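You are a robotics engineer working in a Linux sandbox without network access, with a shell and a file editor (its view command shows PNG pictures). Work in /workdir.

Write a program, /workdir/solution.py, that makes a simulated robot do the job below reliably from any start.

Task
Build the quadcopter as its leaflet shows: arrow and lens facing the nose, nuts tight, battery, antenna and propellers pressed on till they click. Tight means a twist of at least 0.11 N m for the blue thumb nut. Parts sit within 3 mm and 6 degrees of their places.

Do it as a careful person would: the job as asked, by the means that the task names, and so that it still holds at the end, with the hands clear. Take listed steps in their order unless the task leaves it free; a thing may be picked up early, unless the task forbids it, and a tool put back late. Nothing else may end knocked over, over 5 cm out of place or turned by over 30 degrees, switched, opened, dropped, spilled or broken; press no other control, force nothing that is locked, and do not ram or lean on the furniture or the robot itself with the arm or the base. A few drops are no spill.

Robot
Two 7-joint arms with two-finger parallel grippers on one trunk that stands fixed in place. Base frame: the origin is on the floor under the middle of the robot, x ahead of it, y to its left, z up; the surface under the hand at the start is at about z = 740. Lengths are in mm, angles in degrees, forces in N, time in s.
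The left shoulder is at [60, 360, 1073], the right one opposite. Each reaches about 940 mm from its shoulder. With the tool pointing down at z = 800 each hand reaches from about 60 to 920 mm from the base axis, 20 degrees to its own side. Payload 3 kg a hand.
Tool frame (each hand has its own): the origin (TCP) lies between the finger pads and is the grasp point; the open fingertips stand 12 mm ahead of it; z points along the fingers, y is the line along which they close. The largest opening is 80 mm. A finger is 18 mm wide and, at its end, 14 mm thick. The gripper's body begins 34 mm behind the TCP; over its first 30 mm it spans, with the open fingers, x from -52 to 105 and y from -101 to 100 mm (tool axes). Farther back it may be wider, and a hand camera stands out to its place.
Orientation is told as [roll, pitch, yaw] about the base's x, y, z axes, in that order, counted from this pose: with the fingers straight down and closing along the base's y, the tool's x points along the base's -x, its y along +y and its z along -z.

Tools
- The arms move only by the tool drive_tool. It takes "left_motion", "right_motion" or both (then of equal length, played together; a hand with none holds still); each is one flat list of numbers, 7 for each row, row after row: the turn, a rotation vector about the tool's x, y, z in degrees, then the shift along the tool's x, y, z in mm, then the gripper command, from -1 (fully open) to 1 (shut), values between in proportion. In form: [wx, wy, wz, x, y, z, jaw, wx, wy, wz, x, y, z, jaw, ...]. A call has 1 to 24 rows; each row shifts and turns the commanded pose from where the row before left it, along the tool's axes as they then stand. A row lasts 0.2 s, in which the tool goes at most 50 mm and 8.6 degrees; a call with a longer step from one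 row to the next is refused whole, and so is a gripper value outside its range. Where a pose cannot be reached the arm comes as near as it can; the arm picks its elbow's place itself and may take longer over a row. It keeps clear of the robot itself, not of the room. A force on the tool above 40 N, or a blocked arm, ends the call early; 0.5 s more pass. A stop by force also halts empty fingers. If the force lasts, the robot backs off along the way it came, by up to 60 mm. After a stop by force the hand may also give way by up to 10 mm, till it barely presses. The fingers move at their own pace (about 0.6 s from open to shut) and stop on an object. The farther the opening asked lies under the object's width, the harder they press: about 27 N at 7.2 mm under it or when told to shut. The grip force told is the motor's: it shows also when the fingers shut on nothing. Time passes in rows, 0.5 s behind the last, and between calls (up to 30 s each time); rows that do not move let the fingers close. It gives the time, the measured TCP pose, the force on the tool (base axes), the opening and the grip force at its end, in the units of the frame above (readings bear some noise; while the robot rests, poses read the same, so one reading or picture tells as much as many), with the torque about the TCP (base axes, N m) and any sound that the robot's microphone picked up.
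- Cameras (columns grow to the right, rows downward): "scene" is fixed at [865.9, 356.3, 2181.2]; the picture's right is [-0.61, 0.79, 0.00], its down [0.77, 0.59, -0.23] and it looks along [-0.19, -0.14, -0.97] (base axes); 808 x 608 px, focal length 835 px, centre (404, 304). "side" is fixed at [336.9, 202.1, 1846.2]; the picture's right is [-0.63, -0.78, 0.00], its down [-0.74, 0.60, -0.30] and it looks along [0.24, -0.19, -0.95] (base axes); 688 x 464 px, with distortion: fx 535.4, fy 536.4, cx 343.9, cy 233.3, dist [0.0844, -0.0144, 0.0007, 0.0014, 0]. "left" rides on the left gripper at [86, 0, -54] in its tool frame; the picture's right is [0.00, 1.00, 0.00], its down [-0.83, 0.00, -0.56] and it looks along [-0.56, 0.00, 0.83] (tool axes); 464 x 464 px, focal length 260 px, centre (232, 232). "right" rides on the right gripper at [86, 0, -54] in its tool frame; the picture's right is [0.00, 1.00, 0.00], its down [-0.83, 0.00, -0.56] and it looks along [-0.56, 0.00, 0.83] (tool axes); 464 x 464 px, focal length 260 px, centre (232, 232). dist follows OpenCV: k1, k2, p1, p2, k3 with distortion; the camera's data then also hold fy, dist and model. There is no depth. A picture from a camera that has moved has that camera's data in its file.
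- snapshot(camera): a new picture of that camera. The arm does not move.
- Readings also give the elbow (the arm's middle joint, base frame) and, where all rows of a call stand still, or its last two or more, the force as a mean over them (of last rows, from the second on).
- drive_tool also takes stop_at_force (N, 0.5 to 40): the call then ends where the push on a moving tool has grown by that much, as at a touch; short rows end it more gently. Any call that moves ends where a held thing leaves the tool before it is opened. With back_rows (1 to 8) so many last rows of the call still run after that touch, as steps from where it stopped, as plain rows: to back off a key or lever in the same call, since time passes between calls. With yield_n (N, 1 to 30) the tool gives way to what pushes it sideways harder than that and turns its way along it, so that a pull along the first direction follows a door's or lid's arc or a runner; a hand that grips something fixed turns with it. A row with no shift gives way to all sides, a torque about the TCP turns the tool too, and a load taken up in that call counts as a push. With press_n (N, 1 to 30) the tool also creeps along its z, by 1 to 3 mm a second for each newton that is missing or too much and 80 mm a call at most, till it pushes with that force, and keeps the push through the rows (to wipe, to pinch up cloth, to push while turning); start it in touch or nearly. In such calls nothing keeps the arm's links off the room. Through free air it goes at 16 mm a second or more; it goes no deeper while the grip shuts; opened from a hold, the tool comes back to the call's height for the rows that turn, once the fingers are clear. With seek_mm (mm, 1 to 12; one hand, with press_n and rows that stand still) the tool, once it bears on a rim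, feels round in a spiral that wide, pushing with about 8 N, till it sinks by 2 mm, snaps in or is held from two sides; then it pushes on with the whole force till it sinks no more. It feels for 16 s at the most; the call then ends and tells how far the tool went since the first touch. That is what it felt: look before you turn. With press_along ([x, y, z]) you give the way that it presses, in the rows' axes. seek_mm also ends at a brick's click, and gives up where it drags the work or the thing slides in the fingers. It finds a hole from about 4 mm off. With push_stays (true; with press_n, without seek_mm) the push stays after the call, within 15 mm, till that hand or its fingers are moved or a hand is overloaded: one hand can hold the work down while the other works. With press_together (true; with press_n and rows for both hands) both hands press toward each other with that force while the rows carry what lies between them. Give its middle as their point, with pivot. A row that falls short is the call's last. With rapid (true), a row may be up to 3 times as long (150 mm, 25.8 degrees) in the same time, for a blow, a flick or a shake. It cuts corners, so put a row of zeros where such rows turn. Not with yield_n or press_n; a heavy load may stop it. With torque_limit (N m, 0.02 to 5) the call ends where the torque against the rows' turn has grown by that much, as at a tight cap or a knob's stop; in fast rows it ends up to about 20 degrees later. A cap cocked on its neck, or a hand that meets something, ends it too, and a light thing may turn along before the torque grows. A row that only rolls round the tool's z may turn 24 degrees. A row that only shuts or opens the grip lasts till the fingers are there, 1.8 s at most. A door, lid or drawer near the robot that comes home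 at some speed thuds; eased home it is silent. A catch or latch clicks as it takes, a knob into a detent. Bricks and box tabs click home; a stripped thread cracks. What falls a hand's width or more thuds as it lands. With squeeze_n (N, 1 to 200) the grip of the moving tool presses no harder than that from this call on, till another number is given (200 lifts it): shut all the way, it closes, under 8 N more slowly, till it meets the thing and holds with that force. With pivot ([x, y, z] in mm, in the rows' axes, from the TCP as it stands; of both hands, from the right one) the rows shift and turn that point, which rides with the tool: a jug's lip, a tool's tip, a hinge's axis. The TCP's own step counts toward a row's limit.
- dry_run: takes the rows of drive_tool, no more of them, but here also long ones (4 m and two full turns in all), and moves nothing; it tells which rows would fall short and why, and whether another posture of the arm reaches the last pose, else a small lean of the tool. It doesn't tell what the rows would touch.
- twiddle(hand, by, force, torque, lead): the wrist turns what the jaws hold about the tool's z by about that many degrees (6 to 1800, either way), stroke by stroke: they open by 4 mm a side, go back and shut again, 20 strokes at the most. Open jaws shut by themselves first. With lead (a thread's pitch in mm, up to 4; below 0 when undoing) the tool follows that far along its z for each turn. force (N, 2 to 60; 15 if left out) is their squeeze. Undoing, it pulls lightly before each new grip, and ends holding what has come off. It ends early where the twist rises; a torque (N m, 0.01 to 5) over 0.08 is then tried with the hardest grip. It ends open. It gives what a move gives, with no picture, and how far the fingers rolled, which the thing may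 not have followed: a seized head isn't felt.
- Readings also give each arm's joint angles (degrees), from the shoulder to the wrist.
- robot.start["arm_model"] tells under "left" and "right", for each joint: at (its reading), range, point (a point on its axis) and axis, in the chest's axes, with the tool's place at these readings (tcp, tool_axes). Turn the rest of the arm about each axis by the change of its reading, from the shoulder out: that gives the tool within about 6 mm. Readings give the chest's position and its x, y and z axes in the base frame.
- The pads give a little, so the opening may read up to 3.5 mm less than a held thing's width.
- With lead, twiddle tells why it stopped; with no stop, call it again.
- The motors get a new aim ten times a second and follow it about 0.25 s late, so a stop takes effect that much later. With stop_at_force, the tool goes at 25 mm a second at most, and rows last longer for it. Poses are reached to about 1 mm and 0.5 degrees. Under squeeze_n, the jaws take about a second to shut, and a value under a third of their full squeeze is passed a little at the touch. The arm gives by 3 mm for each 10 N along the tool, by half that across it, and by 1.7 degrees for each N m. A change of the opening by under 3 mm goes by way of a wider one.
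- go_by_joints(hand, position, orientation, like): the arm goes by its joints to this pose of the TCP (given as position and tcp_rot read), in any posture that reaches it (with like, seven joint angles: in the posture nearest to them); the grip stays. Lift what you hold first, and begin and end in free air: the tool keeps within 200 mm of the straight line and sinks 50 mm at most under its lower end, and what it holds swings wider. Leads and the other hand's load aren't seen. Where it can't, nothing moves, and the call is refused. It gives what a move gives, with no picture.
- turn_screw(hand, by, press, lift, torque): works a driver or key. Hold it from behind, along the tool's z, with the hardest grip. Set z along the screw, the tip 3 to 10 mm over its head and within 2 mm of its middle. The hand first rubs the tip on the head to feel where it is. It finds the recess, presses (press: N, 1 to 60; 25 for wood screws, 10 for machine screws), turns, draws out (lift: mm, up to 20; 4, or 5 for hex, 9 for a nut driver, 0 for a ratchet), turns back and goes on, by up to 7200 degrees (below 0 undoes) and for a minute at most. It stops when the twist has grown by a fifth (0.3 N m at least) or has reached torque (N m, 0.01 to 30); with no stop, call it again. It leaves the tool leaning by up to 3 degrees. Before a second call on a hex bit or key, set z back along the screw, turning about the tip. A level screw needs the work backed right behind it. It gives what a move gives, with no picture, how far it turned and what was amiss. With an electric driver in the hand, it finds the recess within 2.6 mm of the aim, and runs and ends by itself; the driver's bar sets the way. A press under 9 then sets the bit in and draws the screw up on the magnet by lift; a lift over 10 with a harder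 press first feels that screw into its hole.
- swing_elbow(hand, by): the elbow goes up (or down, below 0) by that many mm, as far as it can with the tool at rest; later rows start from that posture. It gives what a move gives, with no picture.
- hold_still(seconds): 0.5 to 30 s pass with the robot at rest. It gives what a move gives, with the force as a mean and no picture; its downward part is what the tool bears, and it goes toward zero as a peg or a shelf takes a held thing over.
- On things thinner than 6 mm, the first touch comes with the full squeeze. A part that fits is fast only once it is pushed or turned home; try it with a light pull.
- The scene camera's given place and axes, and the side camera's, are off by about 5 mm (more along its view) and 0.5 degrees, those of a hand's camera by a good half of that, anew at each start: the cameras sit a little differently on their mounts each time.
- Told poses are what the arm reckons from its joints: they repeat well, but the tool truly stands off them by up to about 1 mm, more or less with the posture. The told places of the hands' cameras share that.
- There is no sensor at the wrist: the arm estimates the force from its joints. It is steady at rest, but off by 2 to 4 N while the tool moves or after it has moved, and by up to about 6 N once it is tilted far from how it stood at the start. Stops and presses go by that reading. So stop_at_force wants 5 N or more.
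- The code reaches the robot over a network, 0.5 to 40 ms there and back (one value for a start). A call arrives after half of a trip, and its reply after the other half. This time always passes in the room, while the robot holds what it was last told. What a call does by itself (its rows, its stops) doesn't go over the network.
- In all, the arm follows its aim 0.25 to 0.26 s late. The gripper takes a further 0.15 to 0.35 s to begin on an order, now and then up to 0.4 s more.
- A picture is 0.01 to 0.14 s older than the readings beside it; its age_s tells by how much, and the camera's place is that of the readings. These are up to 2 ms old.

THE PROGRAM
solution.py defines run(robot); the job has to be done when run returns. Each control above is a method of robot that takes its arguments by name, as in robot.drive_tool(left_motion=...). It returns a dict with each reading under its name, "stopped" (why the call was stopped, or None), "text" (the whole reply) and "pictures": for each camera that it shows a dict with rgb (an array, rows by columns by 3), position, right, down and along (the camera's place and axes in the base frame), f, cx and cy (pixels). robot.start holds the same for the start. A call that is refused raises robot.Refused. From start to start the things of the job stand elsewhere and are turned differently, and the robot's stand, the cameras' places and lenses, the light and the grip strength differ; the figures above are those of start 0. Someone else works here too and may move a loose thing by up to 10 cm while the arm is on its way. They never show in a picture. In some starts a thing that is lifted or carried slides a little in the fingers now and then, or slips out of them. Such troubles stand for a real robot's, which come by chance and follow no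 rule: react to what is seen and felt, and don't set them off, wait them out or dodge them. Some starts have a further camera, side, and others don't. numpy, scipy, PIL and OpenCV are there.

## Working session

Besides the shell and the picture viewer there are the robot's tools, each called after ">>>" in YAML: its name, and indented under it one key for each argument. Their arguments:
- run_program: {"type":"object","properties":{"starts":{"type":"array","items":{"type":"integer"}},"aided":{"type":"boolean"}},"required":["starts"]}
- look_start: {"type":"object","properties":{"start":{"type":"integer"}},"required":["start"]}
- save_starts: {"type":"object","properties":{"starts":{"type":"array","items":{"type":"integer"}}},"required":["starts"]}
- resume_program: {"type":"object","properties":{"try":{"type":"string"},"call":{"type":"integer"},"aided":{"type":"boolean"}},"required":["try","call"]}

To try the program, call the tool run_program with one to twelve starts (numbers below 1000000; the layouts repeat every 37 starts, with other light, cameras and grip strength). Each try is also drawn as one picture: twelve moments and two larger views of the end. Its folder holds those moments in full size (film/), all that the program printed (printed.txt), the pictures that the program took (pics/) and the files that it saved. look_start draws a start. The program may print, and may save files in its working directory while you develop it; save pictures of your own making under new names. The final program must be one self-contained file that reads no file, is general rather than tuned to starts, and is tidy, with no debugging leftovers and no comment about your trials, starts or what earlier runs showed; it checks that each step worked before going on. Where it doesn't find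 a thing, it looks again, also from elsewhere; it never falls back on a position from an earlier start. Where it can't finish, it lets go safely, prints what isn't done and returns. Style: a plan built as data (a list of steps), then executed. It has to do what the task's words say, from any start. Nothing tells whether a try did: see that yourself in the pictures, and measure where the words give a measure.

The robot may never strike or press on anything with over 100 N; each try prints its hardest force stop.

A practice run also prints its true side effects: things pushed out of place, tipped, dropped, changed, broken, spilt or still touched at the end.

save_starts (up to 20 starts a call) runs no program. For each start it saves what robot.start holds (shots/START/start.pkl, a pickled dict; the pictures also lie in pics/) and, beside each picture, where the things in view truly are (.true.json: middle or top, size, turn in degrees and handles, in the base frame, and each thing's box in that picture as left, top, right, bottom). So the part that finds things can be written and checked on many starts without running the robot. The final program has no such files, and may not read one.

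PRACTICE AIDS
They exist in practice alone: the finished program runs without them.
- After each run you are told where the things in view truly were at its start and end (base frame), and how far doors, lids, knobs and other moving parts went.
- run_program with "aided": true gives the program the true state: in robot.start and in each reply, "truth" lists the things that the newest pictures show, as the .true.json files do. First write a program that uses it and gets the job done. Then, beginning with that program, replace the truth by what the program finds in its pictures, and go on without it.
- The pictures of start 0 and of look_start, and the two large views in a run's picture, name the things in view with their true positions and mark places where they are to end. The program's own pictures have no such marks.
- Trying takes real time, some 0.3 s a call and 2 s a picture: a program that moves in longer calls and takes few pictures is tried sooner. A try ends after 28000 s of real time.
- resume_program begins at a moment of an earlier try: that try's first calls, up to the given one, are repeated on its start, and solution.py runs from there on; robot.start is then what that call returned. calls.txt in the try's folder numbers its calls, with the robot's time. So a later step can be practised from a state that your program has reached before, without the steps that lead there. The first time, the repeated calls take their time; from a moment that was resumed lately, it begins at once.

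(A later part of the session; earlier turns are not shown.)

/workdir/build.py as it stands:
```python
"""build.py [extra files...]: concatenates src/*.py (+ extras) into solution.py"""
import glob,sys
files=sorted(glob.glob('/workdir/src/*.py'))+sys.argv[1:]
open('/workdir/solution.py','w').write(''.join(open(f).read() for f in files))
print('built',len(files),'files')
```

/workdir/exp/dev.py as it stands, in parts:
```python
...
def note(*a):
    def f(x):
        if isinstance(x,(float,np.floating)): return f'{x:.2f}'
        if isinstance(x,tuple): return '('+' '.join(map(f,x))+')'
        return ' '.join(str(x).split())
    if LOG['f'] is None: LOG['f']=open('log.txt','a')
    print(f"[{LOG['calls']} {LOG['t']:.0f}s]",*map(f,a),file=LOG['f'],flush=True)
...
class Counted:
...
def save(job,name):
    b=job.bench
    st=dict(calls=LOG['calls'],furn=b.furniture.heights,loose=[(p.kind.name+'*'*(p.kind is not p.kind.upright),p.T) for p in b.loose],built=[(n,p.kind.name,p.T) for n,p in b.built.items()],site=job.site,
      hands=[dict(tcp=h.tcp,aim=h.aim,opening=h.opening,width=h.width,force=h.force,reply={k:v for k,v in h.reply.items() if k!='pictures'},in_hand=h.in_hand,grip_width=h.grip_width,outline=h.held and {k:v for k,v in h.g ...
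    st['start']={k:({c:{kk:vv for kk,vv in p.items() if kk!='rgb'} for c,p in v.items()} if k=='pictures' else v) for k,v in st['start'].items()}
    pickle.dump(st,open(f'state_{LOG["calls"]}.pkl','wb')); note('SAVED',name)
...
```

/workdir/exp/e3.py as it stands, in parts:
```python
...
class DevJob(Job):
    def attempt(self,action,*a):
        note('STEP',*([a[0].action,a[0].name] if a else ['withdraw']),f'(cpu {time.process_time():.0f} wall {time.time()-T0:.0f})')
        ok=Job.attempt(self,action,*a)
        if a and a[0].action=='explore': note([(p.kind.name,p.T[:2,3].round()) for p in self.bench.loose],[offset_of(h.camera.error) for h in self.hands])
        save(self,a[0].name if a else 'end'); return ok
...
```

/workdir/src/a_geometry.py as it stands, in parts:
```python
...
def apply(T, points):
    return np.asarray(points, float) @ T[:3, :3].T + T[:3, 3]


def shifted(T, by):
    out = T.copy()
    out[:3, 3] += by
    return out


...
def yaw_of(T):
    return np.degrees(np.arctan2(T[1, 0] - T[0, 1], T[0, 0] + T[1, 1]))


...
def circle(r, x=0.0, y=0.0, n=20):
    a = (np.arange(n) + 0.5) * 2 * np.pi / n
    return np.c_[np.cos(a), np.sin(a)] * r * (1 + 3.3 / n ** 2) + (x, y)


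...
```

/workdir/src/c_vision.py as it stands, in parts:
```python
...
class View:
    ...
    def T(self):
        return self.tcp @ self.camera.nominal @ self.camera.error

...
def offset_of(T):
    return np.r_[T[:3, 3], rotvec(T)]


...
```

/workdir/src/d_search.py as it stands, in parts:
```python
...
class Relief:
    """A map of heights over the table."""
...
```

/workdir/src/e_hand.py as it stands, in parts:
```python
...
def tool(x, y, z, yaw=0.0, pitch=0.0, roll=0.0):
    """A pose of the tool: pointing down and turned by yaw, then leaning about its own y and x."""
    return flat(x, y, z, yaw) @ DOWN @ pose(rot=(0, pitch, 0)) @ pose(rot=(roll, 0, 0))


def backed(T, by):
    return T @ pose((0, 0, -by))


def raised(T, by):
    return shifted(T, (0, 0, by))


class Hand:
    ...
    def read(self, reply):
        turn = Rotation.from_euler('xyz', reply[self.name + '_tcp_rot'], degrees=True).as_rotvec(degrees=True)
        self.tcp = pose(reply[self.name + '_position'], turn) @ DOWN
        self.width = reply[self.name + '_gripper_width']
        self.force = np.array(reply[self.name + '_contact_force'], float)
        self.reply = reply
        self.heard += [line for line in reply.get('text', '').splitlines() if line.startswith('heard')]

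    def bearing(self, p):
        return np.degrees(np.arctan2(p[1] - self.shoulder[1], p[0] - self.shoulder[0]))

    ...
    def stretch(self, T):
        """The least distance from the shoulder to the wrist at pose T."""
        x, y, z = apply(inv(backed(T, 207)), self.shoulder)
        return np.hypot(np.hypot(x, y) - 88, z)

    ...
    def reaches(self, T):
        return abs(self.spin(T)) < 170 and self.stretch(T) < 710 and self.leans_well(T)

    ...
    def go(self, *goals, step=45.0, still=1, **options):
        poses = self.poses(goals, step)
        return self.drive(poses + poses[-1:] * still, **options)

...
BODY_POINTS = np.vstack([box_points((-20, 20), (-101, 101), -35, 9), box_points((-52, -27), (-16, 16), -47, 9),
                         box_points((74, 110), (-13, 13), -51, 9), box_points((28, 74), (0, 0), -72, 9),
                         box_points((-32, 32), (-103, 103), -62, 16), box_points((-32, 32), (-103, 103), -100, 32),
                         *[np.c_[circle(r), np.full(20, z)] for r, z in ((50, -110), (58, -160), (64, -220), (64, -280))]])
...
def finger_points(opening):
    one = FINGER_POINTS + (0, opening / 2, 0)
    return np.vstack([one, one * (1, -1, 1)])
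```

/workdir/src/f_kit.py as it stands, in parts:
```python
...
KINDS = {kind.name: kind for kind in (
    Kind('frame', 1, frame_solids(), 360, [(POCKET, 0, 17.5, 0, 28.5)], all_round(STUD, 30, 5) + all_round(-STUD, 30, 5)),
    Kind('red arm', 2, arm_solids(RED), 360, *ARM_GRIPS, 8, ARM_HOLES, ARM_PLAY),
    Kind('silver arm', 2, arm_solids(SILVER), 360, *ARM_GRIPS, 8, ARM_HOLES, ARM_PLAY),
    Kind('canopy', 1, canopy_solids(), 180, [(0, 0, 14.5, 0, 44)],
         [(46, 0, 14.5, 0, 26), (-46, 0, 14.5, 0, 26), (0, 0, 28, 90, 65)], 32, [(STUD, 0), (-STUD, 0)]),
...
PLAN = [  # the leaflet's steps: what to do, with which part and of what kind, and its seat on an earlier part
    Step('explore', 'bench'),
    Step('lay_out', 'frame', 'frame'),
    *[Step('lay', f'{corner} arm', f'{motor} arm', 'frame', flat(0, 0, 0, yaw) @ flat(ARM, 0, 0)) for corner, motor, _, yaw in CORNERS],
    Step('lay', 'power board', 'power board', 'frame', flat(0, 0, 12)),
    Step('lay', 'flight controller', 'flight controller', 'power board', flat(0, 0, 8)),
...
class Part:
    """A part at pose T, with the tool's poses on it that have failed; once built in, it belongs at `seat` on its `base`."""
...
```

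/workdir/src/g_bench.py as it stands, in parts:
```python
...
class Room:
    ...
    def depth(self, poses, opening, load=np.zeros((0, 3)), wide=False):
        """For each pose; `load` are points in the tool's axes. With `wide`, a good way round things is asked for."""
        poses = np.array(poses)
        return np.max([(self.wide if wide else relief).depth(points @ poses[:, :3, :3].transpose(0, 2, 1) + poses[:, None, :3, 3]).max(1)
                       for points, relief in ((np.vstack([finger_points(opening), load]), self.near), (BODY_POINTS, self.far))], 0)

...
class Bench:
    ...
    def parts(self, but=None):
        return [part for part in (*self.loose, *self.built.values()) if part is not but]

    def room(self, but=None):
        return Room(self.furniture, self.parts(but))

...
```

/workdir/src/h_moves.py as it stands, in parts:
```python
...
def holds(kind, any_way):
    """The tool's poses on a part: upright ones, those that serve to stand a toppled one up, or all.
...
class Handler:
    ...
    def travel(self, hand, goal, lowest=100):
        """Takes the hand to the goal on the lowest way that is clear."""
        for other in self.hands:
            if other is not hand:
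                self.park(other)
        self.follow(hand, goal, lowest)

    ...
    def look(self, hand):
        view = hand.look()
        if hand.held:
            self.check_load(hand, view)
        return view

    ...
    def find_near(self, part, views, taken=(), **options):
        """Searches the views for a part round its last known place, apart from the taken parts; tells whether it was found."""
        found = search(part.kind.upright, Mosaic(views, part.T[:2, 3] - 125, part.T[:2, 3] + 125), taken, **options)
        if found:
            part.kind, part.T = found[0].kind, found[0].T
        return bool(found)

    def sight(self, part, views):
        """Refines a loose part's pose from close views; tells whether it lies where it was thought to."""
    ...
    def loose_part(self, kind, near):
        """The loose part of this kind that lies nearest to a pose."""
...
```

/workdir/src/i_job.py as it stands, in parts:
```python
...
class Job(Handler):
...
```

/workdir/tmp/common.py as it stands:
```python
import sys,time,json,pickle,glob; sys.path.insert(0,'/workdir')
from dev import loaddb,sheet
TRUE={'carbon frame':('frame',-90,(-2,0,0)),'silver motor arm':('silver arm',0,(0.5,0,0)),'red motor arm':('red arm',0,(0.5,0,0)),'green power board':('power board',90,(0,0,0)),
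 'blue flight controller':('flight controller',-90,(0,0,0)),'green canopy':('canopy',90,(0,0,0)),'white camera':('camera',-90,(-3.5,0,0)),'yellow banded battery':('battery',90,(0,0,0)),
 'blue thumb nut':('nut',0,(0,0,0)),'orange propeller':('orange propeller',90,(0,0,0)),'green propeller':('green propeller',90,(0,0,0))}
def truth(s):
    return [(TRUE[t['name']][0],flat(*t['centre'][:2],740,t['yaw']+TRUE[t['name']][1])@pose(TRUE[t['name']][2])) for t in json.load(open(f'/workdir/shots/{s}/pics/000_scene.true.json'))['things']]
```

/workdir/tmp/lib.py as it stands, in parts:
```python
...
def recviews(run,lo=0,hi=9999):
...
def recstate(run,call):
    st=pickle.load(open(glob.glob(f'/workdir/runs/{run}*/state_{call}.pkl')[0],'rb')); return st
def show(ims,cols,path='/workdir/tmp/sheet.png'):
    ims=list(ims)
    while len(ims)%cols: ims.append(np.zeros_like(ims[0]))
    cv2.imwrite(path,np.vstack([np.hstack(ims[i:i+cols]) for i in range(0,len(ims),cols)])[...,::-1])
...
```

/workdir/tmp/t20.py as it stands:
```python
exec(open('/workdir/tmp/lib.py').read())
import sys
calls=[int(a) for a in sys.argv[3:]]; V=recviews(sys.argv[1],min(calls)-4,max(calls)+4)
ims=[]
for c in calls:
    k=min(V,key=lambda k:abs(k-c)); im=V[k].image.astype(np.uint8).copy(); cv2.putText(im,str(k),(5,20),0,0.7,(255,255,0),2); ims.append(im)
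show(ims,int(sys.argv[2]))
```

```bash
cd /workdir; awk -F'[][ ]' '$2>=560 && $2<=660' runs/033_start1/log.txt | cut -c1-220 | head -70; echo; echo START3; awk -F'[][ ]' '$2>=575 && $2<=630' runs/033_start3/log.txt | cut -c1-240 | head -60
```

```text
[560 892s] load [-0.16 0.02 -0.14 -0.24 0.04 -0.01] 0.97 0.16 468
[560 892s] drone [-0.35 -0.11 -0.32 -0.07 -0.04 -0.08] 0.71 [ 0.73 0.83 0.66 -1. 0.7 0.65 -1. 0.69 0.69 0.68 -1. 0.63 -1. ]
[561 894s] line [-0.09 0.42 0.66 0.01 0.07 0.15]
[562 895s] line [-0.15 0.14 0.16 0.01 0.07 0.15]
[563 898s] lower [-0.05 0.13 1.56 0.01 -0.03 0.15] [-0.7 -0.7 2.7] True ['heard: snap']
[564 898s] load [-0.13 0.02 -0.14 -0.3 -0.02 -0.04] 0.96 0.19 468
[568 902s] drone [ 0.25 -0.37 0.22 -0.01 -0.02 0.04] 0.77 [ 0.79 0.8 0.65 -1. 0.72 0.49 -1. 0.72 0.79 0.82 -1. 0.7 -1. 0.94]
[568 902s] RESULT front right propeller [-0.18 0.02 0.4 -0.38 0.18 0.21] 0.94 347
[568 902s] SAVED front right propeller
[568 902s] STEP click front left propeller (cpu 69 wall 1555)
[568 902s] fetch green propeller [605.32 -14.62] (33.73 0.51 right)
[568 902s] shift green propeller right [-0. 0. 13.8 0. -0. 0. ] 0.00 0.51
[570 906s] sight green propeller [-1.22 -0. 0.73 -0. -0.07 -0.2 ] 0.94 0.94
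[572 907s] sight green propeller [-0.15 -0.1 0.35 -0. 0.01 0.05] 0.92 0.90
[574 911s] down [-0.17 0.22 -0.32 -0.41 -0.04 0.06] [-1.2 0.4 2.5] None
[575 912s] shut 15.10 15.80 [-1.4 0.3 2.7]
[576 912s] held [-0.13 0.11 0.4 0.17 -0.01 -0.06] 0.84 [ 0.31 0.16 13.61 0.24 -0.02 -0. ]
[577 913s] place green propeller (2.03 [640. -40. 740. 0. 0. -30.] [640.34 -40.02 753.61 0.22 -0.08 -30. ]) 1
[579 916s] load [-0.03 -0.03 0.03 -0.01 0.01 0.01] 0.84 0.09 455
[585 924s] sight green propeller [ 0.29 0.03 0.82 -0. -0.1 0.06] 0.95 0.95
[585 924s] fetch green propeller [640.43 -40.08] (33.73 0.51 right)
[585 924s] shift green propeller right [ 0. -0. 13.8 0. -0. 180. ] 0.00 0.51
[588 930s] sight green propeller [ 0.54 0.33 -0.06 0. 0.19 0. ] 0.95 0.95
[590 932s] sight green propeller [ 0.13 -0.01 0.15 0.01 0.06 0.01] 0.93 0.91
[592 935s] down [ 0.06 -0.68 -0.19 0.09 0.05 0.07] [-0.5 0.7 2.4] None
[593 937s] shut 15.10 15.80 [-0.5 -0.1 2.4]
[594 937s] held [0.15 0.84 0.93 0.2 0.05 0.15] 0.80 [ -0.09 -0.11 13.06 -0.15 0.17 179.78]
[595 938s] place green propeller (1.65 [640. -40. 740. 0. 0. -30.] [639.86 -40.05 753.06 -0.08 0.18 149.78]) 1
[597 940s] load [-0.01 -0. -0. -0.01 0.01 -0.01] 0.90 0.03 451
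[603 948s] sight green propeller [-0.25 0.07 0.84 0.01 0.11 -0.07] 0.94 0.94
[603 948s] fetch green propeller [639.88 -39.51] (33.73 0.51 right)
[603 948s] shift green propeller right [ 0. -0. 13.8 0. -0. 180. ] 0.00 0.51
[605 949s] sight green propeller [ 0.11 0.22 -0.03 -0. 0. -0.03] 0.95 0.95
[607 951s] sight green propeller [ 0.17 -0.15 0.02 -0. 0.1 0.05] 0.92 0.90
[609 954s] down [-0.47 -0.2 -0.27 -0.1 -0.09 0.27] [-0.9 1. 1.1] None
[610 956s] shut 15.10 15.80 [-1. 0.6 1.3]
[611 956s] held [-0.3 0.21 0.95 -0.3 0.03 0.02] 0.82 [ -0.18 -0.07 13.02 0.1 -0.31 179.71]
[612 957s] place green propeller (1.64 [640. -40. 740. 0. 0. -30.] [639.81 -39.97 753.02 0.01 -0.28 149.71]) 1
[614 959s] load [-0.03 0.01 -0.02 0.04 0.02 -0.02] 0.91 0.03 458
[620 966s] sight green propeller [-0.09 -0.22 1.03 0. 0.14 -0.09] 0.94 0.94
[620 966s] SETBACK no good grasp for the green propeller
[620 966s] fetch green propeller [639.81 -40.58] (33.73 0.51 right)
[620 966s] shift green propeller right [ 0. -0. 13.8 0. -0. 180. ] 0.00 0.51
[622 968s] sight green propeller [-0.16 0.19 -0.26 0. -0.03 -0.03] 0.95 0.95
[624 970s] sight green propeller [ 0.18 -0.23 0.07 -0. 0.13 0.04] 0.91 0.90
[626 973s] down [-0.67 -0.03 -0.05 0.1 0.14 -0.09] [-1.1 -0.1 1.6] None
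[627 975s] shut 15.10 15.80 [-0.6 0.1 1. ]
[628 975s] held [ 0.13 0.09 0.74 -0.22 0.03 0.07] 0.80 [ -0.8 -0.11 13.11 0.26 0.5 -179.97]
[629 976s] place green propeller (1.64 [640. -40. 740. 0. 0. -30.] [639.25 -39.7 753.11 -0.33 -0.36 150.03]) 1
[631 978s] load [-0.03 -0. -0.03 0. 0.02 -0.01] 0.90 0.03 438
[637 985s] sight green propeller [ 0.25 0.01 0.84 0. 0.11 -0.6 ] 0.94 0.94
[637 985s] fetch green propeller [640.38 -39.97] (33.73 0.50 right)
[637 985s] shift green propeller right [ 0. -0. 13.8 0. -0. 180. ] 0.00 0.50
[639 987s] sight green propeller [-0.35 -0.16 -0.01 -0. 0.02 0.02] 0.94 0.94
[641 989s] sight green propeller [0.12 0.04 0.19 0. 0.08 0.02] 0.93 0.92
[643 992s] down [-0.07 -0.4 0.42 0.1 0.1 -0.08] [-0.7 -0.7 0.9] None
[644 994s] shut 15.10 15.80 [-0.8 -0.5 0.5]
[645 994s] held [ 0.31 0.49 0.29 0.05 -0.03 0.1 ] 0.82 [ -0.37 -0.08 12.98 -0.12 -0.07 179.98]
[646 995s] place green propeller (1.64 [640. -40. 740. 0. 0. -30.] [639.64 -39.88 752.98 -0.11 -0.04 149.98]) 1
[648 997s] load [-0.06 0.01 -0.05 0.08 0.04 -0.02] 0.89 0.04 453
[654 1005s] sight green propeller [-0.23 -0.17 0.89 -0. 0.1 -0.11] 0.94 0.94
[654 1005s] fetch green propeller [639.94 -40.62] (33.73 0.51 right)
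[654 1005s] shift green propeller right [ 0. -0. 13.8 0. -0. 180. ] 0.00 0.51
[656 1006s] sight green propeller [ 0.13 -0.13 -0.07 0. 0.01 -0.03] 0.95 0.95
[658 1008s] sight green propeller [0.01 0.2 0.07 0.01 0.02 0.08] 0.92 0.91
[660 1012s] down [ 0.7 0.25 -0.31 0.09 0.03 -0.04] [-1.4 0.9 1.5] None

START3
[575 881s] sight orange propeller [-0.69 0.2 0.5 0. 0.03 -0.25] 0.98 0.98
[577 882s] sight orange propeller [ 0.03 -0.26 0.59 -0. -0.12 -0.09] 0.93 0.94
[579 886s] down [-0.58 0.09 -0.01 0.1 -0.19 -0.35] [ 0.7 -1.2 0.1] None
[580 887s] shut 15.40 15.80 [ 0.6 -1.3 0.3]
[581 887s] held [-0.29 -0.17 0.17 0.4 -0.02 0.03] 0.85 [ -0.33 0.27 13.64 -0.33 -0.48 -179.68]
[585 894s] load [ 0.01 0.05 -0.03 0.21 0.04 -0.05] 0.97 0.15 463
[585 894s] drone [ 0.38 0.63 -0.18 0.03 0.03 0.04] 0.77 [ 0.88 -1. 0.74 0.88 0.97 0.78 -1. -1. 0.84 -1. 0.81 0.83 0.59 -1. 0.68]
[587 897s] load [-0. 0.01 -0.01 0.03 0.04 0.01] 0.97 0.07 463
[587 897s] drone [ 0.19 -0.02 -0.3 -0.02 -0.05 0.04] 0.75 [ 0.81 -1. 0.72 0.88 0.92 0.69 -1. -1. 0.83 -1. 0.84 0.72 0.59 -1. 0.69]
[588 898s] line [-0.07 0.19 -0.17 0.01 0.2 -0.24]
[589 902s] lower [ 0.06 -0.19 1.53 0.01 0.2 -0.24] [ 1.2 -0.4 -0.8] True ['heard: snap']
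[590 902s] load [ 0.03 -0.05 0. -0.62 -0.26 0. ] 0.95 0.42 463
[594 906s] drone [-0.23 -0.01 0.29 0.02 0.08 -0.06] 0.79 [ 0.84 -1. 0.73 0.86 0.83 0.75 -1. -1. 0.85 -1. 0.83 0.82 0.6 -1. 0.72 0.91]
[594 906s] RESULT rear left propeller [-0.19 -0.03 0.39 -0.21 0.32 -0.16] 0.91 342
[594 906s] SAVED rear left propeller
[594 906s] STEP click rear right propeller (cpu 98 wall 1645)
[594 906s] fetch green propeller [ 812.02 -270.74] (837.09 835.78 right)
[594 906s] shift green propeller right [ 4.47 2.21 17.1 -11.68 36.88 16.75] 0.00 15.04
[596 914s] sight green propeller [-1.58 2.39 0.85 -0.01 0.05 0.16] 0.97 0.97
[598 915s] sight green propeller [ 0.22 0.04 0.34 -0.01 -0.06 0. ] 0.97 0.97
[600 919s] down [-0.28 -0.25 0.06 0.08 0.1 -0.02] [ 1.7 2.6 -1.4] None
[601 920s] shut 14.70 17 [ 1.9 2.7 -1.4]
[602 920s] held [-0.25 -0.67 -0.37 -3.06 0.34 -0.14] 0.88 [ 4.78 1.73 17.52 -8.87 35.64 17.81]
[603 921s] place green propeller (3.49 [580. -60. 740. 0. 0. 150.] [575. -59.11 757.52 -53.27 0.95 160.42]) 81
[605 925s] load [ 0.02 -0.01 -0.05 -0.14 0.24 -0.05] 0.90 0.21 405
[611 933s] sight green propeller [ 0.51 -0.54 0. -0. -0. -0.4 ] 0.01 0.01
[614 939s] search green propeller True 1 [(0.14, array([667., 43.])), (0.14, array([691., 17.]))]
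[614 939s] search green propeller True 3 [(0.14, array([671., 11.])), (0.14, array([691., 17.]))]
[616 943s] search green propeller True 1 [(0.08, array([576., 20.])), (0.06, array([667., 43.]))]
[616 943s] search green propeller True 3 [(0.06, array([691., 17.])), (0.05, array([688., 50.]))]
[618 948s] search green propeller True 1 [(0.04, array([667., 43.])), (0.03, array([671., 13.]))]
[618 948s] search green propeller True 3 [(0.03, array([691., 17.])), (0.03, array([688., 50.]))]
[618 948s] SETBACK the green propeller did not stay where it was laid
```

```bash
cd /workdir; cat > tmp/t31.py <<'E'
exec(open('/workdir/tmp/lib.py').read())
import types
def mkjob(run,call):
    st=recstate(run,call); job=Job(types.SimpleNamespace(start=st['start'])); b=job.bench
    b.furniture=Relief(st['furn']); b.loose=[Part(KINDS[k] if '*' not in k else KINDS[k[:-1]].toppled[0],T) for k,T in st['loose']]
    b.built={n:Part(KINDS[k],T) for n,k,T in st['built']}; job.site=st['site']; return job
def draw(job,Gs=(),opening=25,c=None,S=3,half=330):
    R=job.bench.furniture; H=R.heights; room=job.bench.room()
    im=cv2.applyColorMap(np.clip(H*2,0,255).astype(np.uint8),cv2.COLORMAP_JET)[...,::-1].copy(); im[H==0]=255
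    im=cv2.resize(im,None,fx=S,fy=S,interpolation=cv2.INTER_NEAREST)
    def px(p): return ((p[:,:2]-R.LOW)/R.CELL*S+S/2)[:,::-1].astype(int)
    for q in job.bench.parts():
        for p in px(apply(q.T,q.kind.top)): cv2.circle(im,tuple(p.tolist()),1,(0,160,0),-1)
    for G in Gs:
      for pts,rel in ((BODY_POINTS,room.far),(finger_points(opening),room.near)):
        P=apply(G,pts); d=rel.depth(P)
        for p,q in zip(px(P),d): cv2.circle(im,tuple(p.tolist()),2,(255,0,255) if q>0 else (0,0,0),-1)
    c=px(np.array([c]))[0]; return np.ascontiguousarray(cv2.getRectSubPix(im,(2*half,2*half),tuple(map(float,c)))[::-1,::-1])
E
cat > tmp/t32.py <<'E'
exec(open('/workdir/tmp/t31.py').read())
job=mkjob('033_start1',568); step=PLAN[19]; base=job.bench.built[step.base]; kind=KINDS[step.kind]; part=job.loose_part(kind,base.T); room=job.bench.room(part)
for t in kind.twins:
    G=base.T@step.seat@t@holds(kind,False)[0][1]
    for nm,pts,rel in (('body',BODY_POINTS,room.far),('fing',finger_points(24.8),room.near)):
        P=apply(G,pts); d=rel.depth(P); print(nm,d.max(),P[d>0].round(),pts[d>0].round())
show([draw(job,[G],c=G[:3,3])],1)
E
python tmp/t32.py; python tmp/t20.py 033_start3 3 598 602 605 611 614 616; cp tmp/sheet.png tmp/s2.png; python tmp/t32.py >/dev/null
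```

```text
body 3.1546874999999996 [[ 332. -339.  821.]] [[  -4. -101.  -35.]]
fing 0.0 [] []
body 3.1546874999999996 [[ 332. -339.  821.]] [[  4. 101. -35.]]
fing 0.0 [] []
```

View /workdir/tmp/sheet.png

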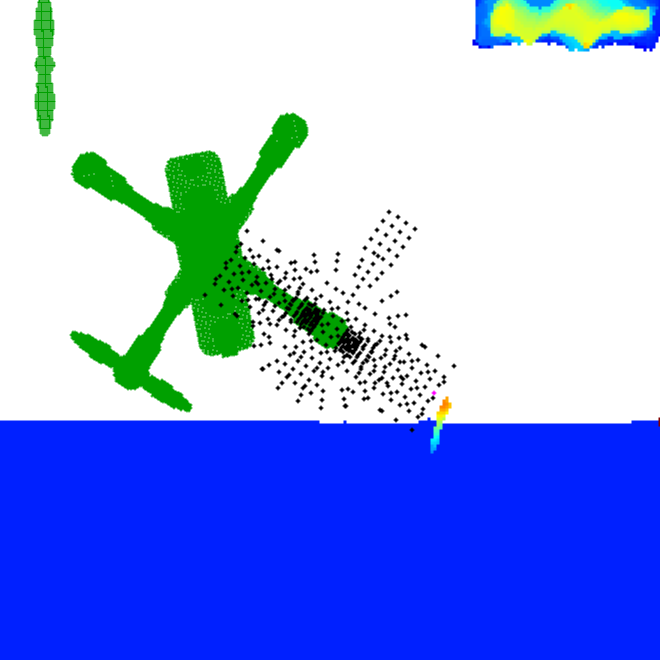

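View /workdir/tmp/s2.png

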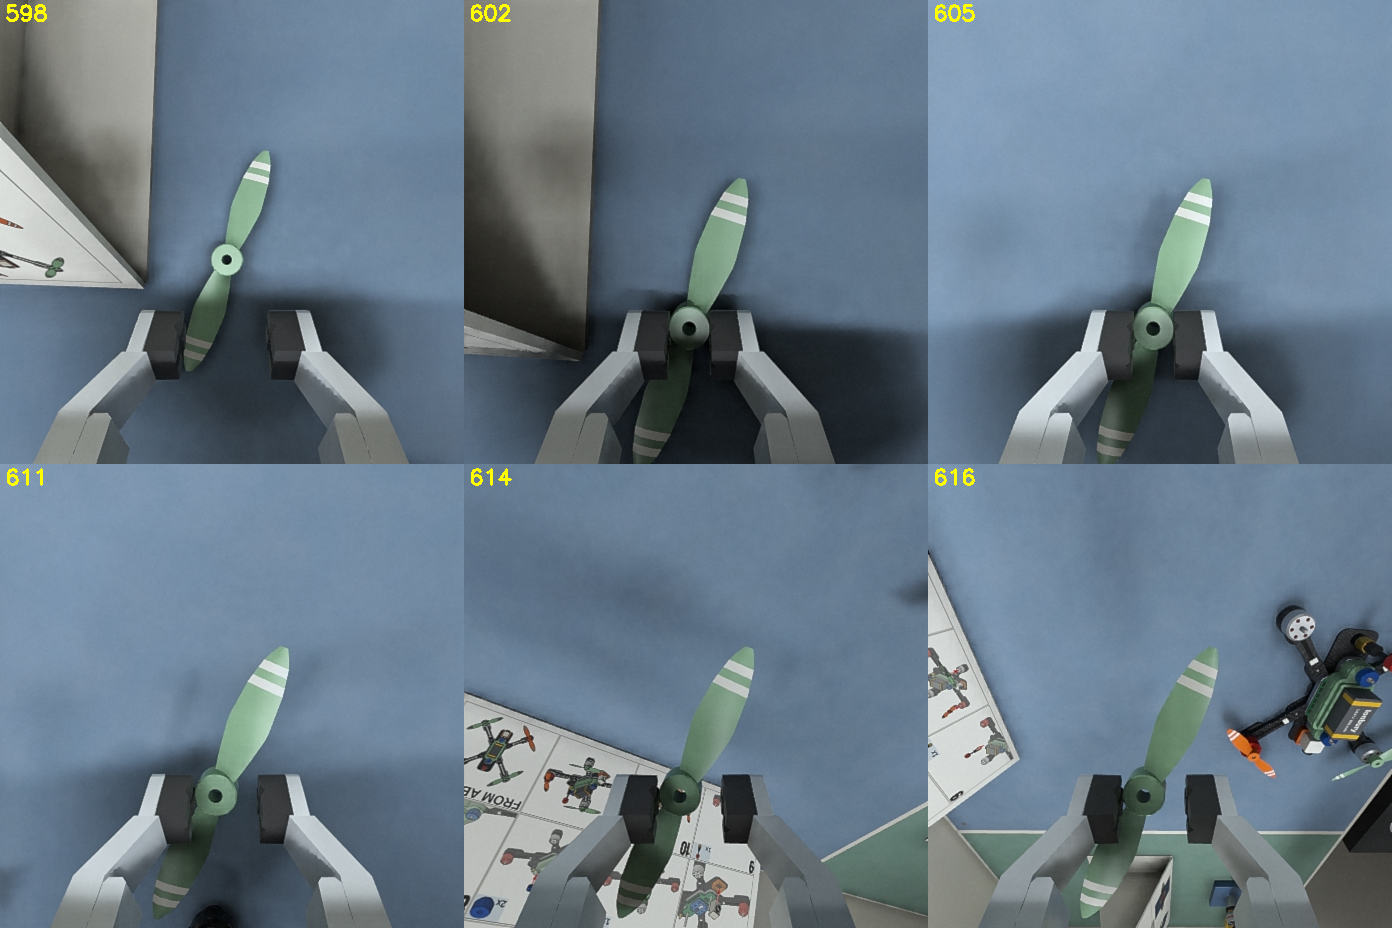

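```bash
cd /workdir; cat > tmp/t33.py <<'E'
exec(open('/workdir/tmp/lib.py').read())
V=recviews('033_start3',596,640); print([(k,v.d['w']) for k,v in V.items()])
ims=[]
for k in (602,605,611,614,618,min(k for k in V if k>619)):
    im=V[k].image.astype(np.uint8); im=cv2.resize(im[250:464,120:334],None,fx=2.2,fy=2.2,interpolation=cv2.INTER_CUBIC); im=np.clip(im*1.4,0,255).astype(np.uint8); cv2.putText(im,str(k),(5,20),0,0.7,(255,255,0),2); ims.append(im)
show(ims,3)
E
python tmp/t33.py; sed -n 604,622p runs/033_start3/calls.txt | cut -c1-200
```

```text
[(596, 31.4), (598, 31.4), (602, 14.7), (605, 14.7), (611, 23.7), (614, 23.7), (616, 23.7), (618, 23.7), (621, 79.7), (622, 80.0), (624, 79.7), (625, 80.0), (627, 79.7), (628, 80.0), (630, 79.7), (631, 80.0), (633, 79.7), (634, 80.0), (636, 79.7), (637, 80.0), (639, 79.7), (640, 80.0)]
604 925.2 s drive_tool
605 925.2 s snapshot
606 926.4 s drive_tool
607 928.5 s drive_tool
608 930.4 s drive_tool
609 931.5 s drive_tool
610 933.1 s drive_tool
611 933.1 s snapshot
612 938.6 s drive_tool
613 939.3 s drive_tool
614 939.3 s snapshot
615 942.6 s drive_tool
616 942.6 s snapshot
617 948.1 s drive_tool
618 948.1 s snapshot
619 951.5 s drive_tool
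620 953.8 s drive_tool
621 953.8 s snapshot
622 953.8 s snapshot
```

View /workdir/tmp/sheet.png

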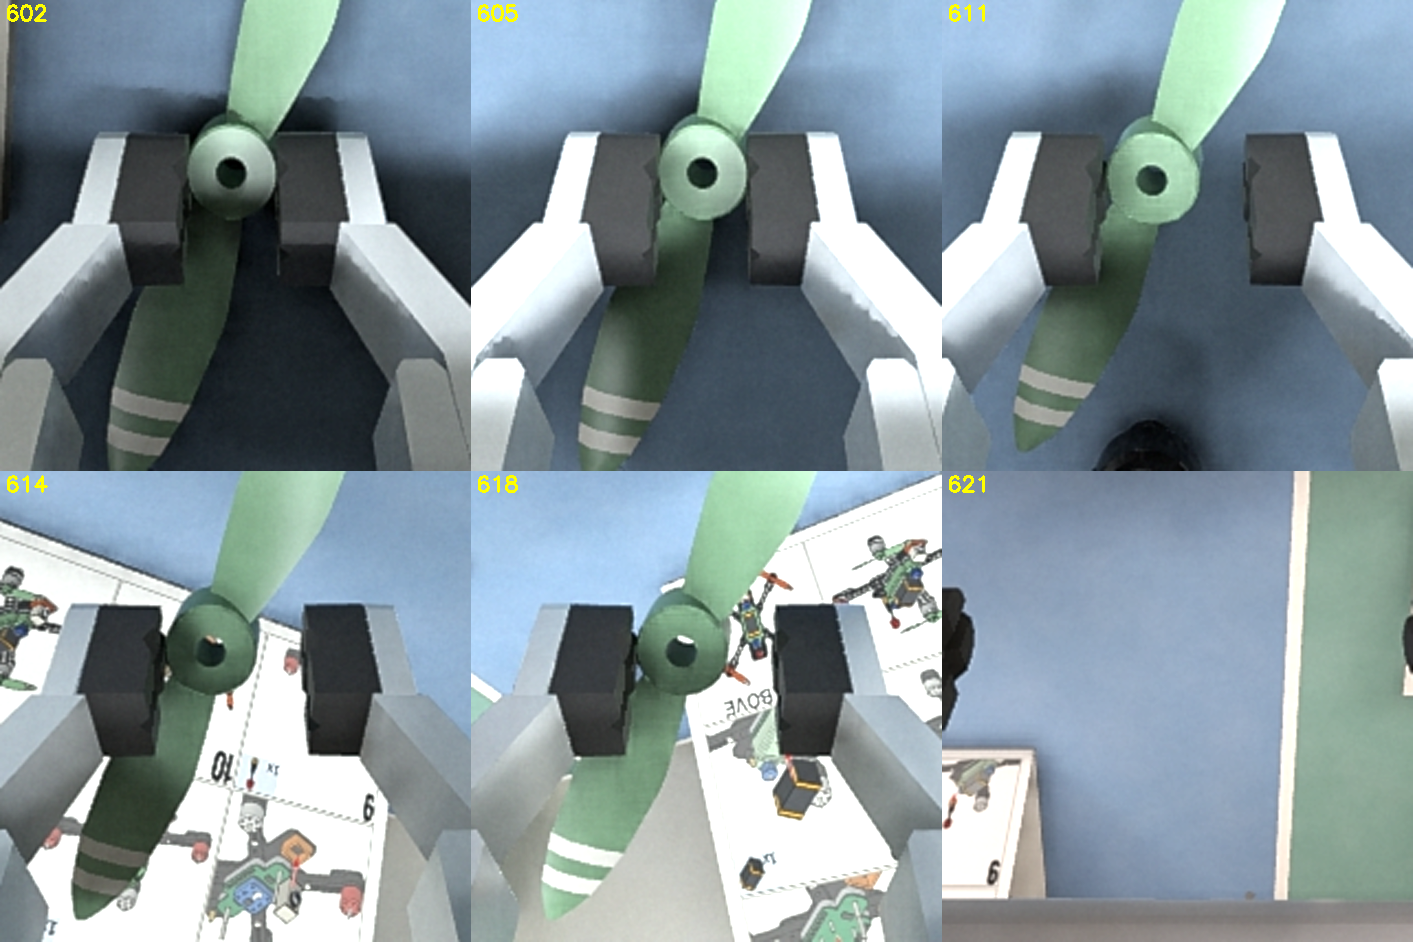

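```bash
cd /workdir; grep -n -A40 "STEP lay canopy" runs/033_start4/log.txt | cut -c1-200 | head -60
```

```text
187:[261 383s] STEP lay canopy (cpu 54 wall 552)
188-[261 383s] fetch canopy [859.37 403.6 ] None
189-[261 383s] shift canopy left [ 0.97 2.72 34.94 -21.17 -10.27 -90.1 ] 0.00 13.70
190-[264 394s] sight canopy [-1.36 -1.18 -0.01 -0.01 -0.03 0.02] 0.90 0.89
191-[266 396s] sight canopy [-0.07 0.03 0.03 -0.08 -0.02 0.01] 0.85 0.81
192-[268 399s] down [ 0.36 -0.48 -1.1 0.12 0.31 0.12] [ 2. -0.2 2.5] None
193-[269 401s] shut 0.00 65 [ 0.3 -2.1 1.8]
194-[271 405s] SETBACK the fingers missed the canopy
195-[271 405s] fetch canopy [860.86 404.67] None
196-[271 405s] shift canopy left [ 0.97 2.72 34.94 -21.17 -10.27 -90.1 ] 0.00 17.29
197-[273 407s] sight canopy [ 1.65 -0.2 -0.01 0.09 0.06 -3.66] 0.26 0.26
198-[275 412s] search canopy True 1 [(0.8, array([894., 401.]))]
199-[275 412s] SETBACK the canopy is not where it was
200-[275 412s] fetch canopy [893.6 401.26] None
201-[275 412s] shift canopy left [ 50.37 3.65 17.44 -18.28 42.24 31.14] 30.00 735.90
202-[278 422s] sight canopy [-1.59 -0.68 0.77 -0.01 0.1 0.11] 0.82 0.82
203-[280 423s] sight canopy [ 0.56 0.12 -0.23 0.01 -0.14 -0.02] 0.80 0.92
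204-[282 427s] down [ 0.55 0.28 -2.18 -0.36 0.1 -0.28] [-2.5 -0.7 1.2] None
205-[283 429s] shut 0.00 26 [-0.9 1.7 -1.3]
206-[285 432s] SETBACK the fingers missed the canopy
207-[285 432s] fetch canopy [894.67 401.73] None
208-[285 432s] shift canopy left [ 50.37 3.65 17.44 -18.28 42.24 31.14] 30.00 777.79
209-[287 435s] sight canopy [-1.14 -1.65 -0.48 -0. 0.05 0.7 ] 0.04 0.04
210-[290 443s] search canopy True 1 [(0.72, array([907., 413.]))]
211-[290 443s] SETBACK the canopy is not where it was
212-[290 443s] fetch canopy [907.46 412.55] None
213-[290 443s] shift canopy left [ 50.37 3.65 17.44 -18.28 42.24 31.14] 30.00 1566.63
214-[293 453s] sight canopy [-1.56 -1.08 0.5 0.01 0.07 -0.08] 0.82 0.82
215-[295 454s] sight canopy [ 0.03 0.27 0.12 0. -0. -0.01] 0.83 0.83
216-[296 455s] down [ -0.09 -0.32 -71.78 0.25 -0.16 -0.08] [-1.5 -0.2 -1.3] stopped in row 2 (left hand): the force on the tool changed by as much as was asked; the commanded pose now lies on the row'
217-[297 456s] SETBACK a finger came down on something beside the canopy
218-[297 456s] fetch canopy [909.09 413.1 ] None
219-[297 456s] shift canopy left [ 50.37 3.65 17.44 -18.28 42.24 31.14] 30.00 1587.95
220-[299 460s] sight canopy [-0.06 -0.18 -0.12 -0.01 0.01 0.04] 0.82 0.83
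221-[301 461s] sight canopy [ 0.25 0.06 0.19 0.01 -0.04 0.03] 0.87 0.91
222-[303 465s] down [ 0.85 -0.11 -1.99 -0.15 -0.11 0.09] [-0.8 0.3 -0.7] stopped in row 5 (left hand): the force on the tool changed by as much as was asked; the commanded pose now lies on the row's l
223-[304 467s] shut 0.00 26 [ 0. -1.2 -1.4]
224-[306 470s] SETBACK the fingers missed the canopy
225-[306 470s] fetch canopy [908.93 413.25] None
226-[306 470s] shift canopy left [ 50.37 3.65 17.44 -18.28 42.24 31.14] 30.00 1589.68
227-[308 474s] sight canopy [-0.98 0.11 -0.65 -0.01 -0.02 6.91] 0.03 0.03
```

```bash
cd /workdir; python - <<'E'
exec(open('/workdir/tmp/lib.py').read())
V=recviews('033_start4',262,300); print(list(V))
ims=[V[k].image.astype(np.uint8) for k in (264,266,273,280)]
V=recviews('033_start7',200,400)
import re
L=open('runs/033_start7/log.txt').read().splitlines(); i=[n for n,l in enumerate(L) if 'STEP lay canopy' in l][0]; print('\n'.join(l[:170] for l in L[i:i+24]))
show(ims,4)
E
```

```text
[264, 266, 273, 275, 278, 280, 287, 290, 293, 295, 299]
[252 383s] STEP lay canopy (cpu 55 wall 548)
[252 383s] fetch canopy [897.6 198.41] None
[252 383s] shift canopy left [ -0.97 3.97 34.43 -18.04 -28.72 -85.82] 0.00 12.98
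[255 392s] sight canopy [-0.25 -0.25 -0.08 -0.09 0.02 -0.05] 0.95 0.94
[257 393s] sight canopy [-0.06 0.1 0.16 -0.07 -0.01 0.02] 0.91 0.88
[259 397s] down [-0.99 0.28 -0.91 0.26 -0.06 0.1 ] [ 2. -0.8 2.3] None
[260 398s] shut 0.00 65 [1.5 1.1 1.9]
[262 402s] SETBACK the fingers missed the canopy
[262 402s] fetch canopy [897.49 198.09] None
[262 402s] shift canopy left [ -0.97 3.97 34.43 -18.04 -28.72 -85.82] 0.00 15.86
[264 404s] sight canopy [ 2.74 0.81 -0.01 0.13 -0.01 -2.01] 0.28 0.28
[266 406s] search canopy True 1 [(0.84, array([924., 224.])), (0.06, array([947., 275.]))]
[266 406s] SETBACK the canopy is not where it was
[266 406s] fetch canopy [924.09 224.47] None
[266 406s] shift canopy left [ -4.37 3.65 18.21 -54.96 23.78 137.21] -30.00 23.14
[269 415s] sight canopy [ 0.16 0.26 -0.04 0.01 0.01 0.07] 0.90 0.90
[271 416s] sight canopy [-0.14 -0.09 0.38 -0.02 0.04 -0.13] 0.91 0.93
[273 420s] down [ 0.81 -0.36 -1.72 0.02 0.26 -0.14] [-0.3 -0.3 1. ] stopped in row 5 (left hand): the force on the tool changed by as much as was asked; the commanded pos
[274 421s] shut 43.50 44 [ 0.6 -1.2 0.6]
[275 421s] held [ 5.58 -4.09 -0.01 -0.65 0.16 -33.04] 0.39 [ -12.97 0.91 20.79 69.31 -7.43 -165.93]
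[276 423s] place canopy (3.84 [560. 100. 740. 0. 0. 0.] [ 547.03 100.91 760.79 69.31 -7.43 -165.93]) 47
[278 428s] load [-0.01 0.01 -0.15 0.11 0.26 -0.06] 0.97 0.19 288
[284 435s] sight canopy [ 0.71 0.06 -0.13 0. -0.01 -0.12] 0.39 0.39
[287 442s] search canopy True 1 [(0.87, array([567., 100.]))]
```

View /workdir/tmp/sheet.png

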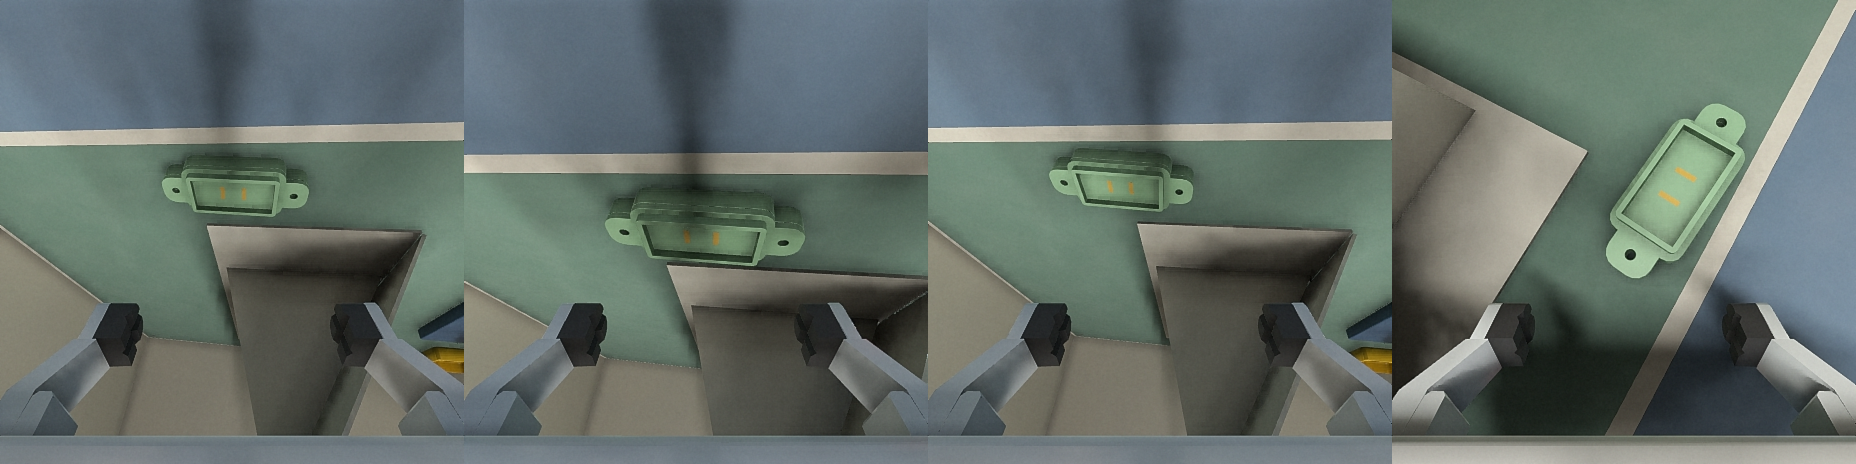

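```bash
cd /workdir; cat > exp/e10.py <<'E'


T0=time.time()
def run(robot):
    "drag tests"
    job=Job(Counted(robot,robot.start))
    try:
        job.attempt(job.explore,PLAN[0]); save(job,'explore'); note('FOUND',len(job.bench.loose))
        spots={'canopy':(0,0,14.9),'green propeller':(0,0,9.2),'orange propeller':(0,0,9.2),'battery':(0,0,25),'flight controller':(0,0,8),'power board':(42,0,8)}
        pitches=itertools.cycle((30,0,45,15))
        for p in list(job.bench.loose):
            if p.kind.name not in spots: continue
            room=job.bench.room(p); pitch=next(pitches); best=None
            def at(T,yaw,pitch):
                s=apply(T,spots[p.kind.name]); G=tool(*s,yaw,pitch); P=apply(G,finger_points(0)); low=P[P[:,2]<P[:,2].min()+0.5]
                return shifted(G,s-low.mean(0))
            for hand in job.hands:
                b=hand.bearing(p.T[:3,3])
                for yaw,way in itertools.product(b+np.array([0,-30,30,180]),b+180+np.array([0,-40,40,-80,80])):
                    G=at(p.T,yaw,pitch); d=np.array([np.cos(np.radians(way)),np.sin(np.radians(way)),0])
                    Gs=[backed(G,100),backed(G,40)]+[shifted(G,d*s) for s in (0,20,40,60)]
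                    if all(hand.reaches(g) for g in Gs):
                        c=room.depth(Gs,0).max()*10+sum(room.near.at(apply(shifted(p.T,d*s),p.kind.top)).any()*20 for s in (20,40,60))+hand.stretch(G)/100
                        if best is None or c<best[0]: best=c,hand,yaw,d
            if not best or best[0]>15: note('skip',p.kind.name); continue
            _,hand,yaw,d=best; hand.opening=0
            job.travel(hand,backed(at(p.T,yaw,pitch),70)); job.sight(p,[hand.look()])
            G=at(p.T,yaw,pitch)
            hand.go(raised(G,8),step=8,still=0,stop_at_force=7) and hand.go(raised(G,-2.5),step=1.2,stop_at_force=6)
            note('down',p.kind.name,pitch,offset_of(inv(G)@hand.tcp),hand.force,bool(hand.reply['stopped']))
            T=p.T; hand.go(shifted(hand.aim,d*60),step=6); note('dragged',(hand.tcp-G)[:3,3],hand.force,hand.reply['stopped'])
            hand.go(raised(hand.aim,12),step=4,still=0); hand.go(backed(hand.aim,70),step=20); p.T=shifted(p.T,d*45)
            v=hand.look(); ok=job.find_near(p,[v],[o for o in job.bench.loose if o is not p])
            note('RESULT',p.kind.name,pitch,ok,(p.T-T)[:2,3]@d[:2],yaw_of(inv(T)@p.T))
        note('END',time.process_time(),time.time()-T0)
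    except Exception: note(traceback.format_exc()); print(traceback.format_exc()[-400:])
E
python build.py exp/dev.py exp/e10.py
```

```text
built 11 files
```

>>> run_program:
  starts: [4,3]
  aided: true

```text
start 4: the program ran to its end; ended at 147 s after 76 calls; force stops 0; side effects: none; picture: runs/034_start4/film.png
truly, at the start (base frame, mm): carbon frame middle [591.0, -10.0, 766.0], turned 118.0 degrees; red motor arm middle [698.0, 148.0, 760.0], turned 51.0 degrees; silver motor arm middle [604.0, 253.0, 760.0], turned -3.0 degrees; red motor arm middle [733.0, 294.0, 760.0], turned 69.0 degrees; silver motor arm middle [934.0, 278.0, 760.0], turned -134.0 degrees; green power board middle [841.0, 16.0, 748.0], turned -119.0 degrees; blue flight controller middle [829.0, 116.0, 744.0], turned 8.0 degrees; white camera middle [645.0, -215.0, 754.0], turned 154.0 degrees; green canopy middle [861.0, 403.0, 750.0], turned -93.0 degrees; orange propeller middle [844.0, -487.0, 745.0], turned -84.0 degrees; green propeller middle [816.0, -177.0, 745.0], turned 116.0 degrees; orange propeller middle [640.0, -355.0, 745.0], turned -72.0 degrees; green propeller middle [702.0, -454.0, 745.0], turned -86.0 degrees; blue thumb nut middle [808.0, -282.0, 746.0], turned 61.0 degrees; blue thumb nut middle [723.0, -192.0, 746.0], turned -89.0 degrees; yellow banded battery middle [611.0, -138.0, 753.0], turned 4.0 degrees
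truly, at the end (base frame, mm): carbon frame middle [591.0, -10.0, 766.0], turned 118.0 degrees; red motor arm middle [698.0, 148.0, 760.0], turned 51.0 degrees; silver motor arm middle [604.0, 253.0, 760.0], turned -3.0 degrees; red motor arm middle [733.0, 294.0, 760.0], turned 69.0 degrees; silver motor arm middle [934.0, 278.0, 760.0], turned -134.0 degrees; green power board middle [841.0, 16.0, 748.0], turned -119.0 degrees; blue flight controller middle [828.0, 116.0, 744.0], turned 8.0 degrees; white camera middle [645.0, -215.0, 754.0], turned 154.0 degrees; green canopy middle [861.0, 403.0, 750.0], turned -93.0 degrees; orange propeller middle [844.0, -487.0, 745.0], turned -84.0 degrees; green propeller middle [816.0, -178.0, 745.0], turned 116.0 degrees; orange propeller middle [640.0, -355.0, 745.0], turned -72.0 degrees; green propeller middle [702.0, -454.0, 745.0], turned -86.0 degrees; blue thumb nut middle [808.0, -282.0, 746.0], turned 61.0 degrees; blue thumb nut middle [723.0, -192.0, 746.0], turned -89.0 degrees; yellow banded battery middle [611.0, -138.0, 753.0], turned 4.0 degrees

start 3: the program ran to its end; ended at 202 s after 103 calls; force stops 0; side effects: none; picture: runs/034_start3/film.png
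truly, at the start (base frame, mm): carbon frame middle [658.0, -29.0, 766.0], turned 167.0 degrees; red motor arm middle [579.0, 191.0, 760.0], turned -102.0 degrees; silver motor arm middle [364.0, 62.0, 760.0], turned 66.0 degrees; red motor arm middle [432.0, 304.0, 760.0], turned -85.0 degrees; silver motor arm middle [509.0, 74.0, 760.0], turned -176.0 degrees; green power board middle [784.0, 353.0, 748.0], turned -113.0 degrees; blue flight controller middle [578.0, 336.0, 744.0], turned 118.0 degrees; white camera middle [780.0, -343.0, 754.0], turned -30.0 degrees; green canopy middle [668.0, 189.0, 750.0], turned -18.0 degrees; orange propeller middle [528.0, -253.0, 745.0], turned -116.0 degrees; green propeller middle [554.0, -105.0, 745.0], turned 15.0 degrees; orange propeller middle [478.0, -144.0, 745.0], turned -154.0 degrees; green propeller middle [812.0, -273.0, 745.0], turned -109.0 degrees; blue thumb nut middle [662.0, -183.0, 746.0], turned -148.0 degrees; blue thumb nut middle [742.0, -401.0, 746.0], turned -160.0 degrees; yellow banded battery middle [417.0, -322.0, 753.0], turned -107.0 degrees
truly, at the end (base frame, mm): carbon frame middle [658.0, -29.0, 766.0], turned 167.0 degrees; red motor arm middle [579.0, 191.0, 760.0], turned -102.0 degrees; silver motor arm middle [364.0, 62.0, 760.0], turned 66.0 degrees; red motor arm middle [432.0, 304.0, 760.0], turned -85.0 degrees; silver motor arm middle [509.0, 74.0, 760.0], turned -176.0 degrees; green power board middle [780.0, 354.0, 748.0], turned -111.0 degrees; blue flight controller middle [577.0, 336.0, 744.0], turned 118.0 degrees; white camera middle [780.0, -343.0, 754.0], turned -30.0 degrees; green canopy middle [639.0, 222.0, 750.0], turned -13.0 degrees; orange propeller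 middle [528.0, -253.0, 745.0], turned -116.0 degrees; green propeller middle [585.0, -39.0, 745.0], turned 19.0 degrees; orange propeller middle [477.0, -144.0, 745.0], turned -154.0 degrees; green propeller middle [812.0, -273.0, 745.0], turned -109.0 degrees; blue thumb nut middle [662.0, -183.0, 746.0], turned -148.0 degrees; blue thumb nut middle [742.0, -401.0, 746.0], turned -160.0 degrees; yellow banded battery middle [417.0, -322.0, 753.0], turned -107.0 degrees
```

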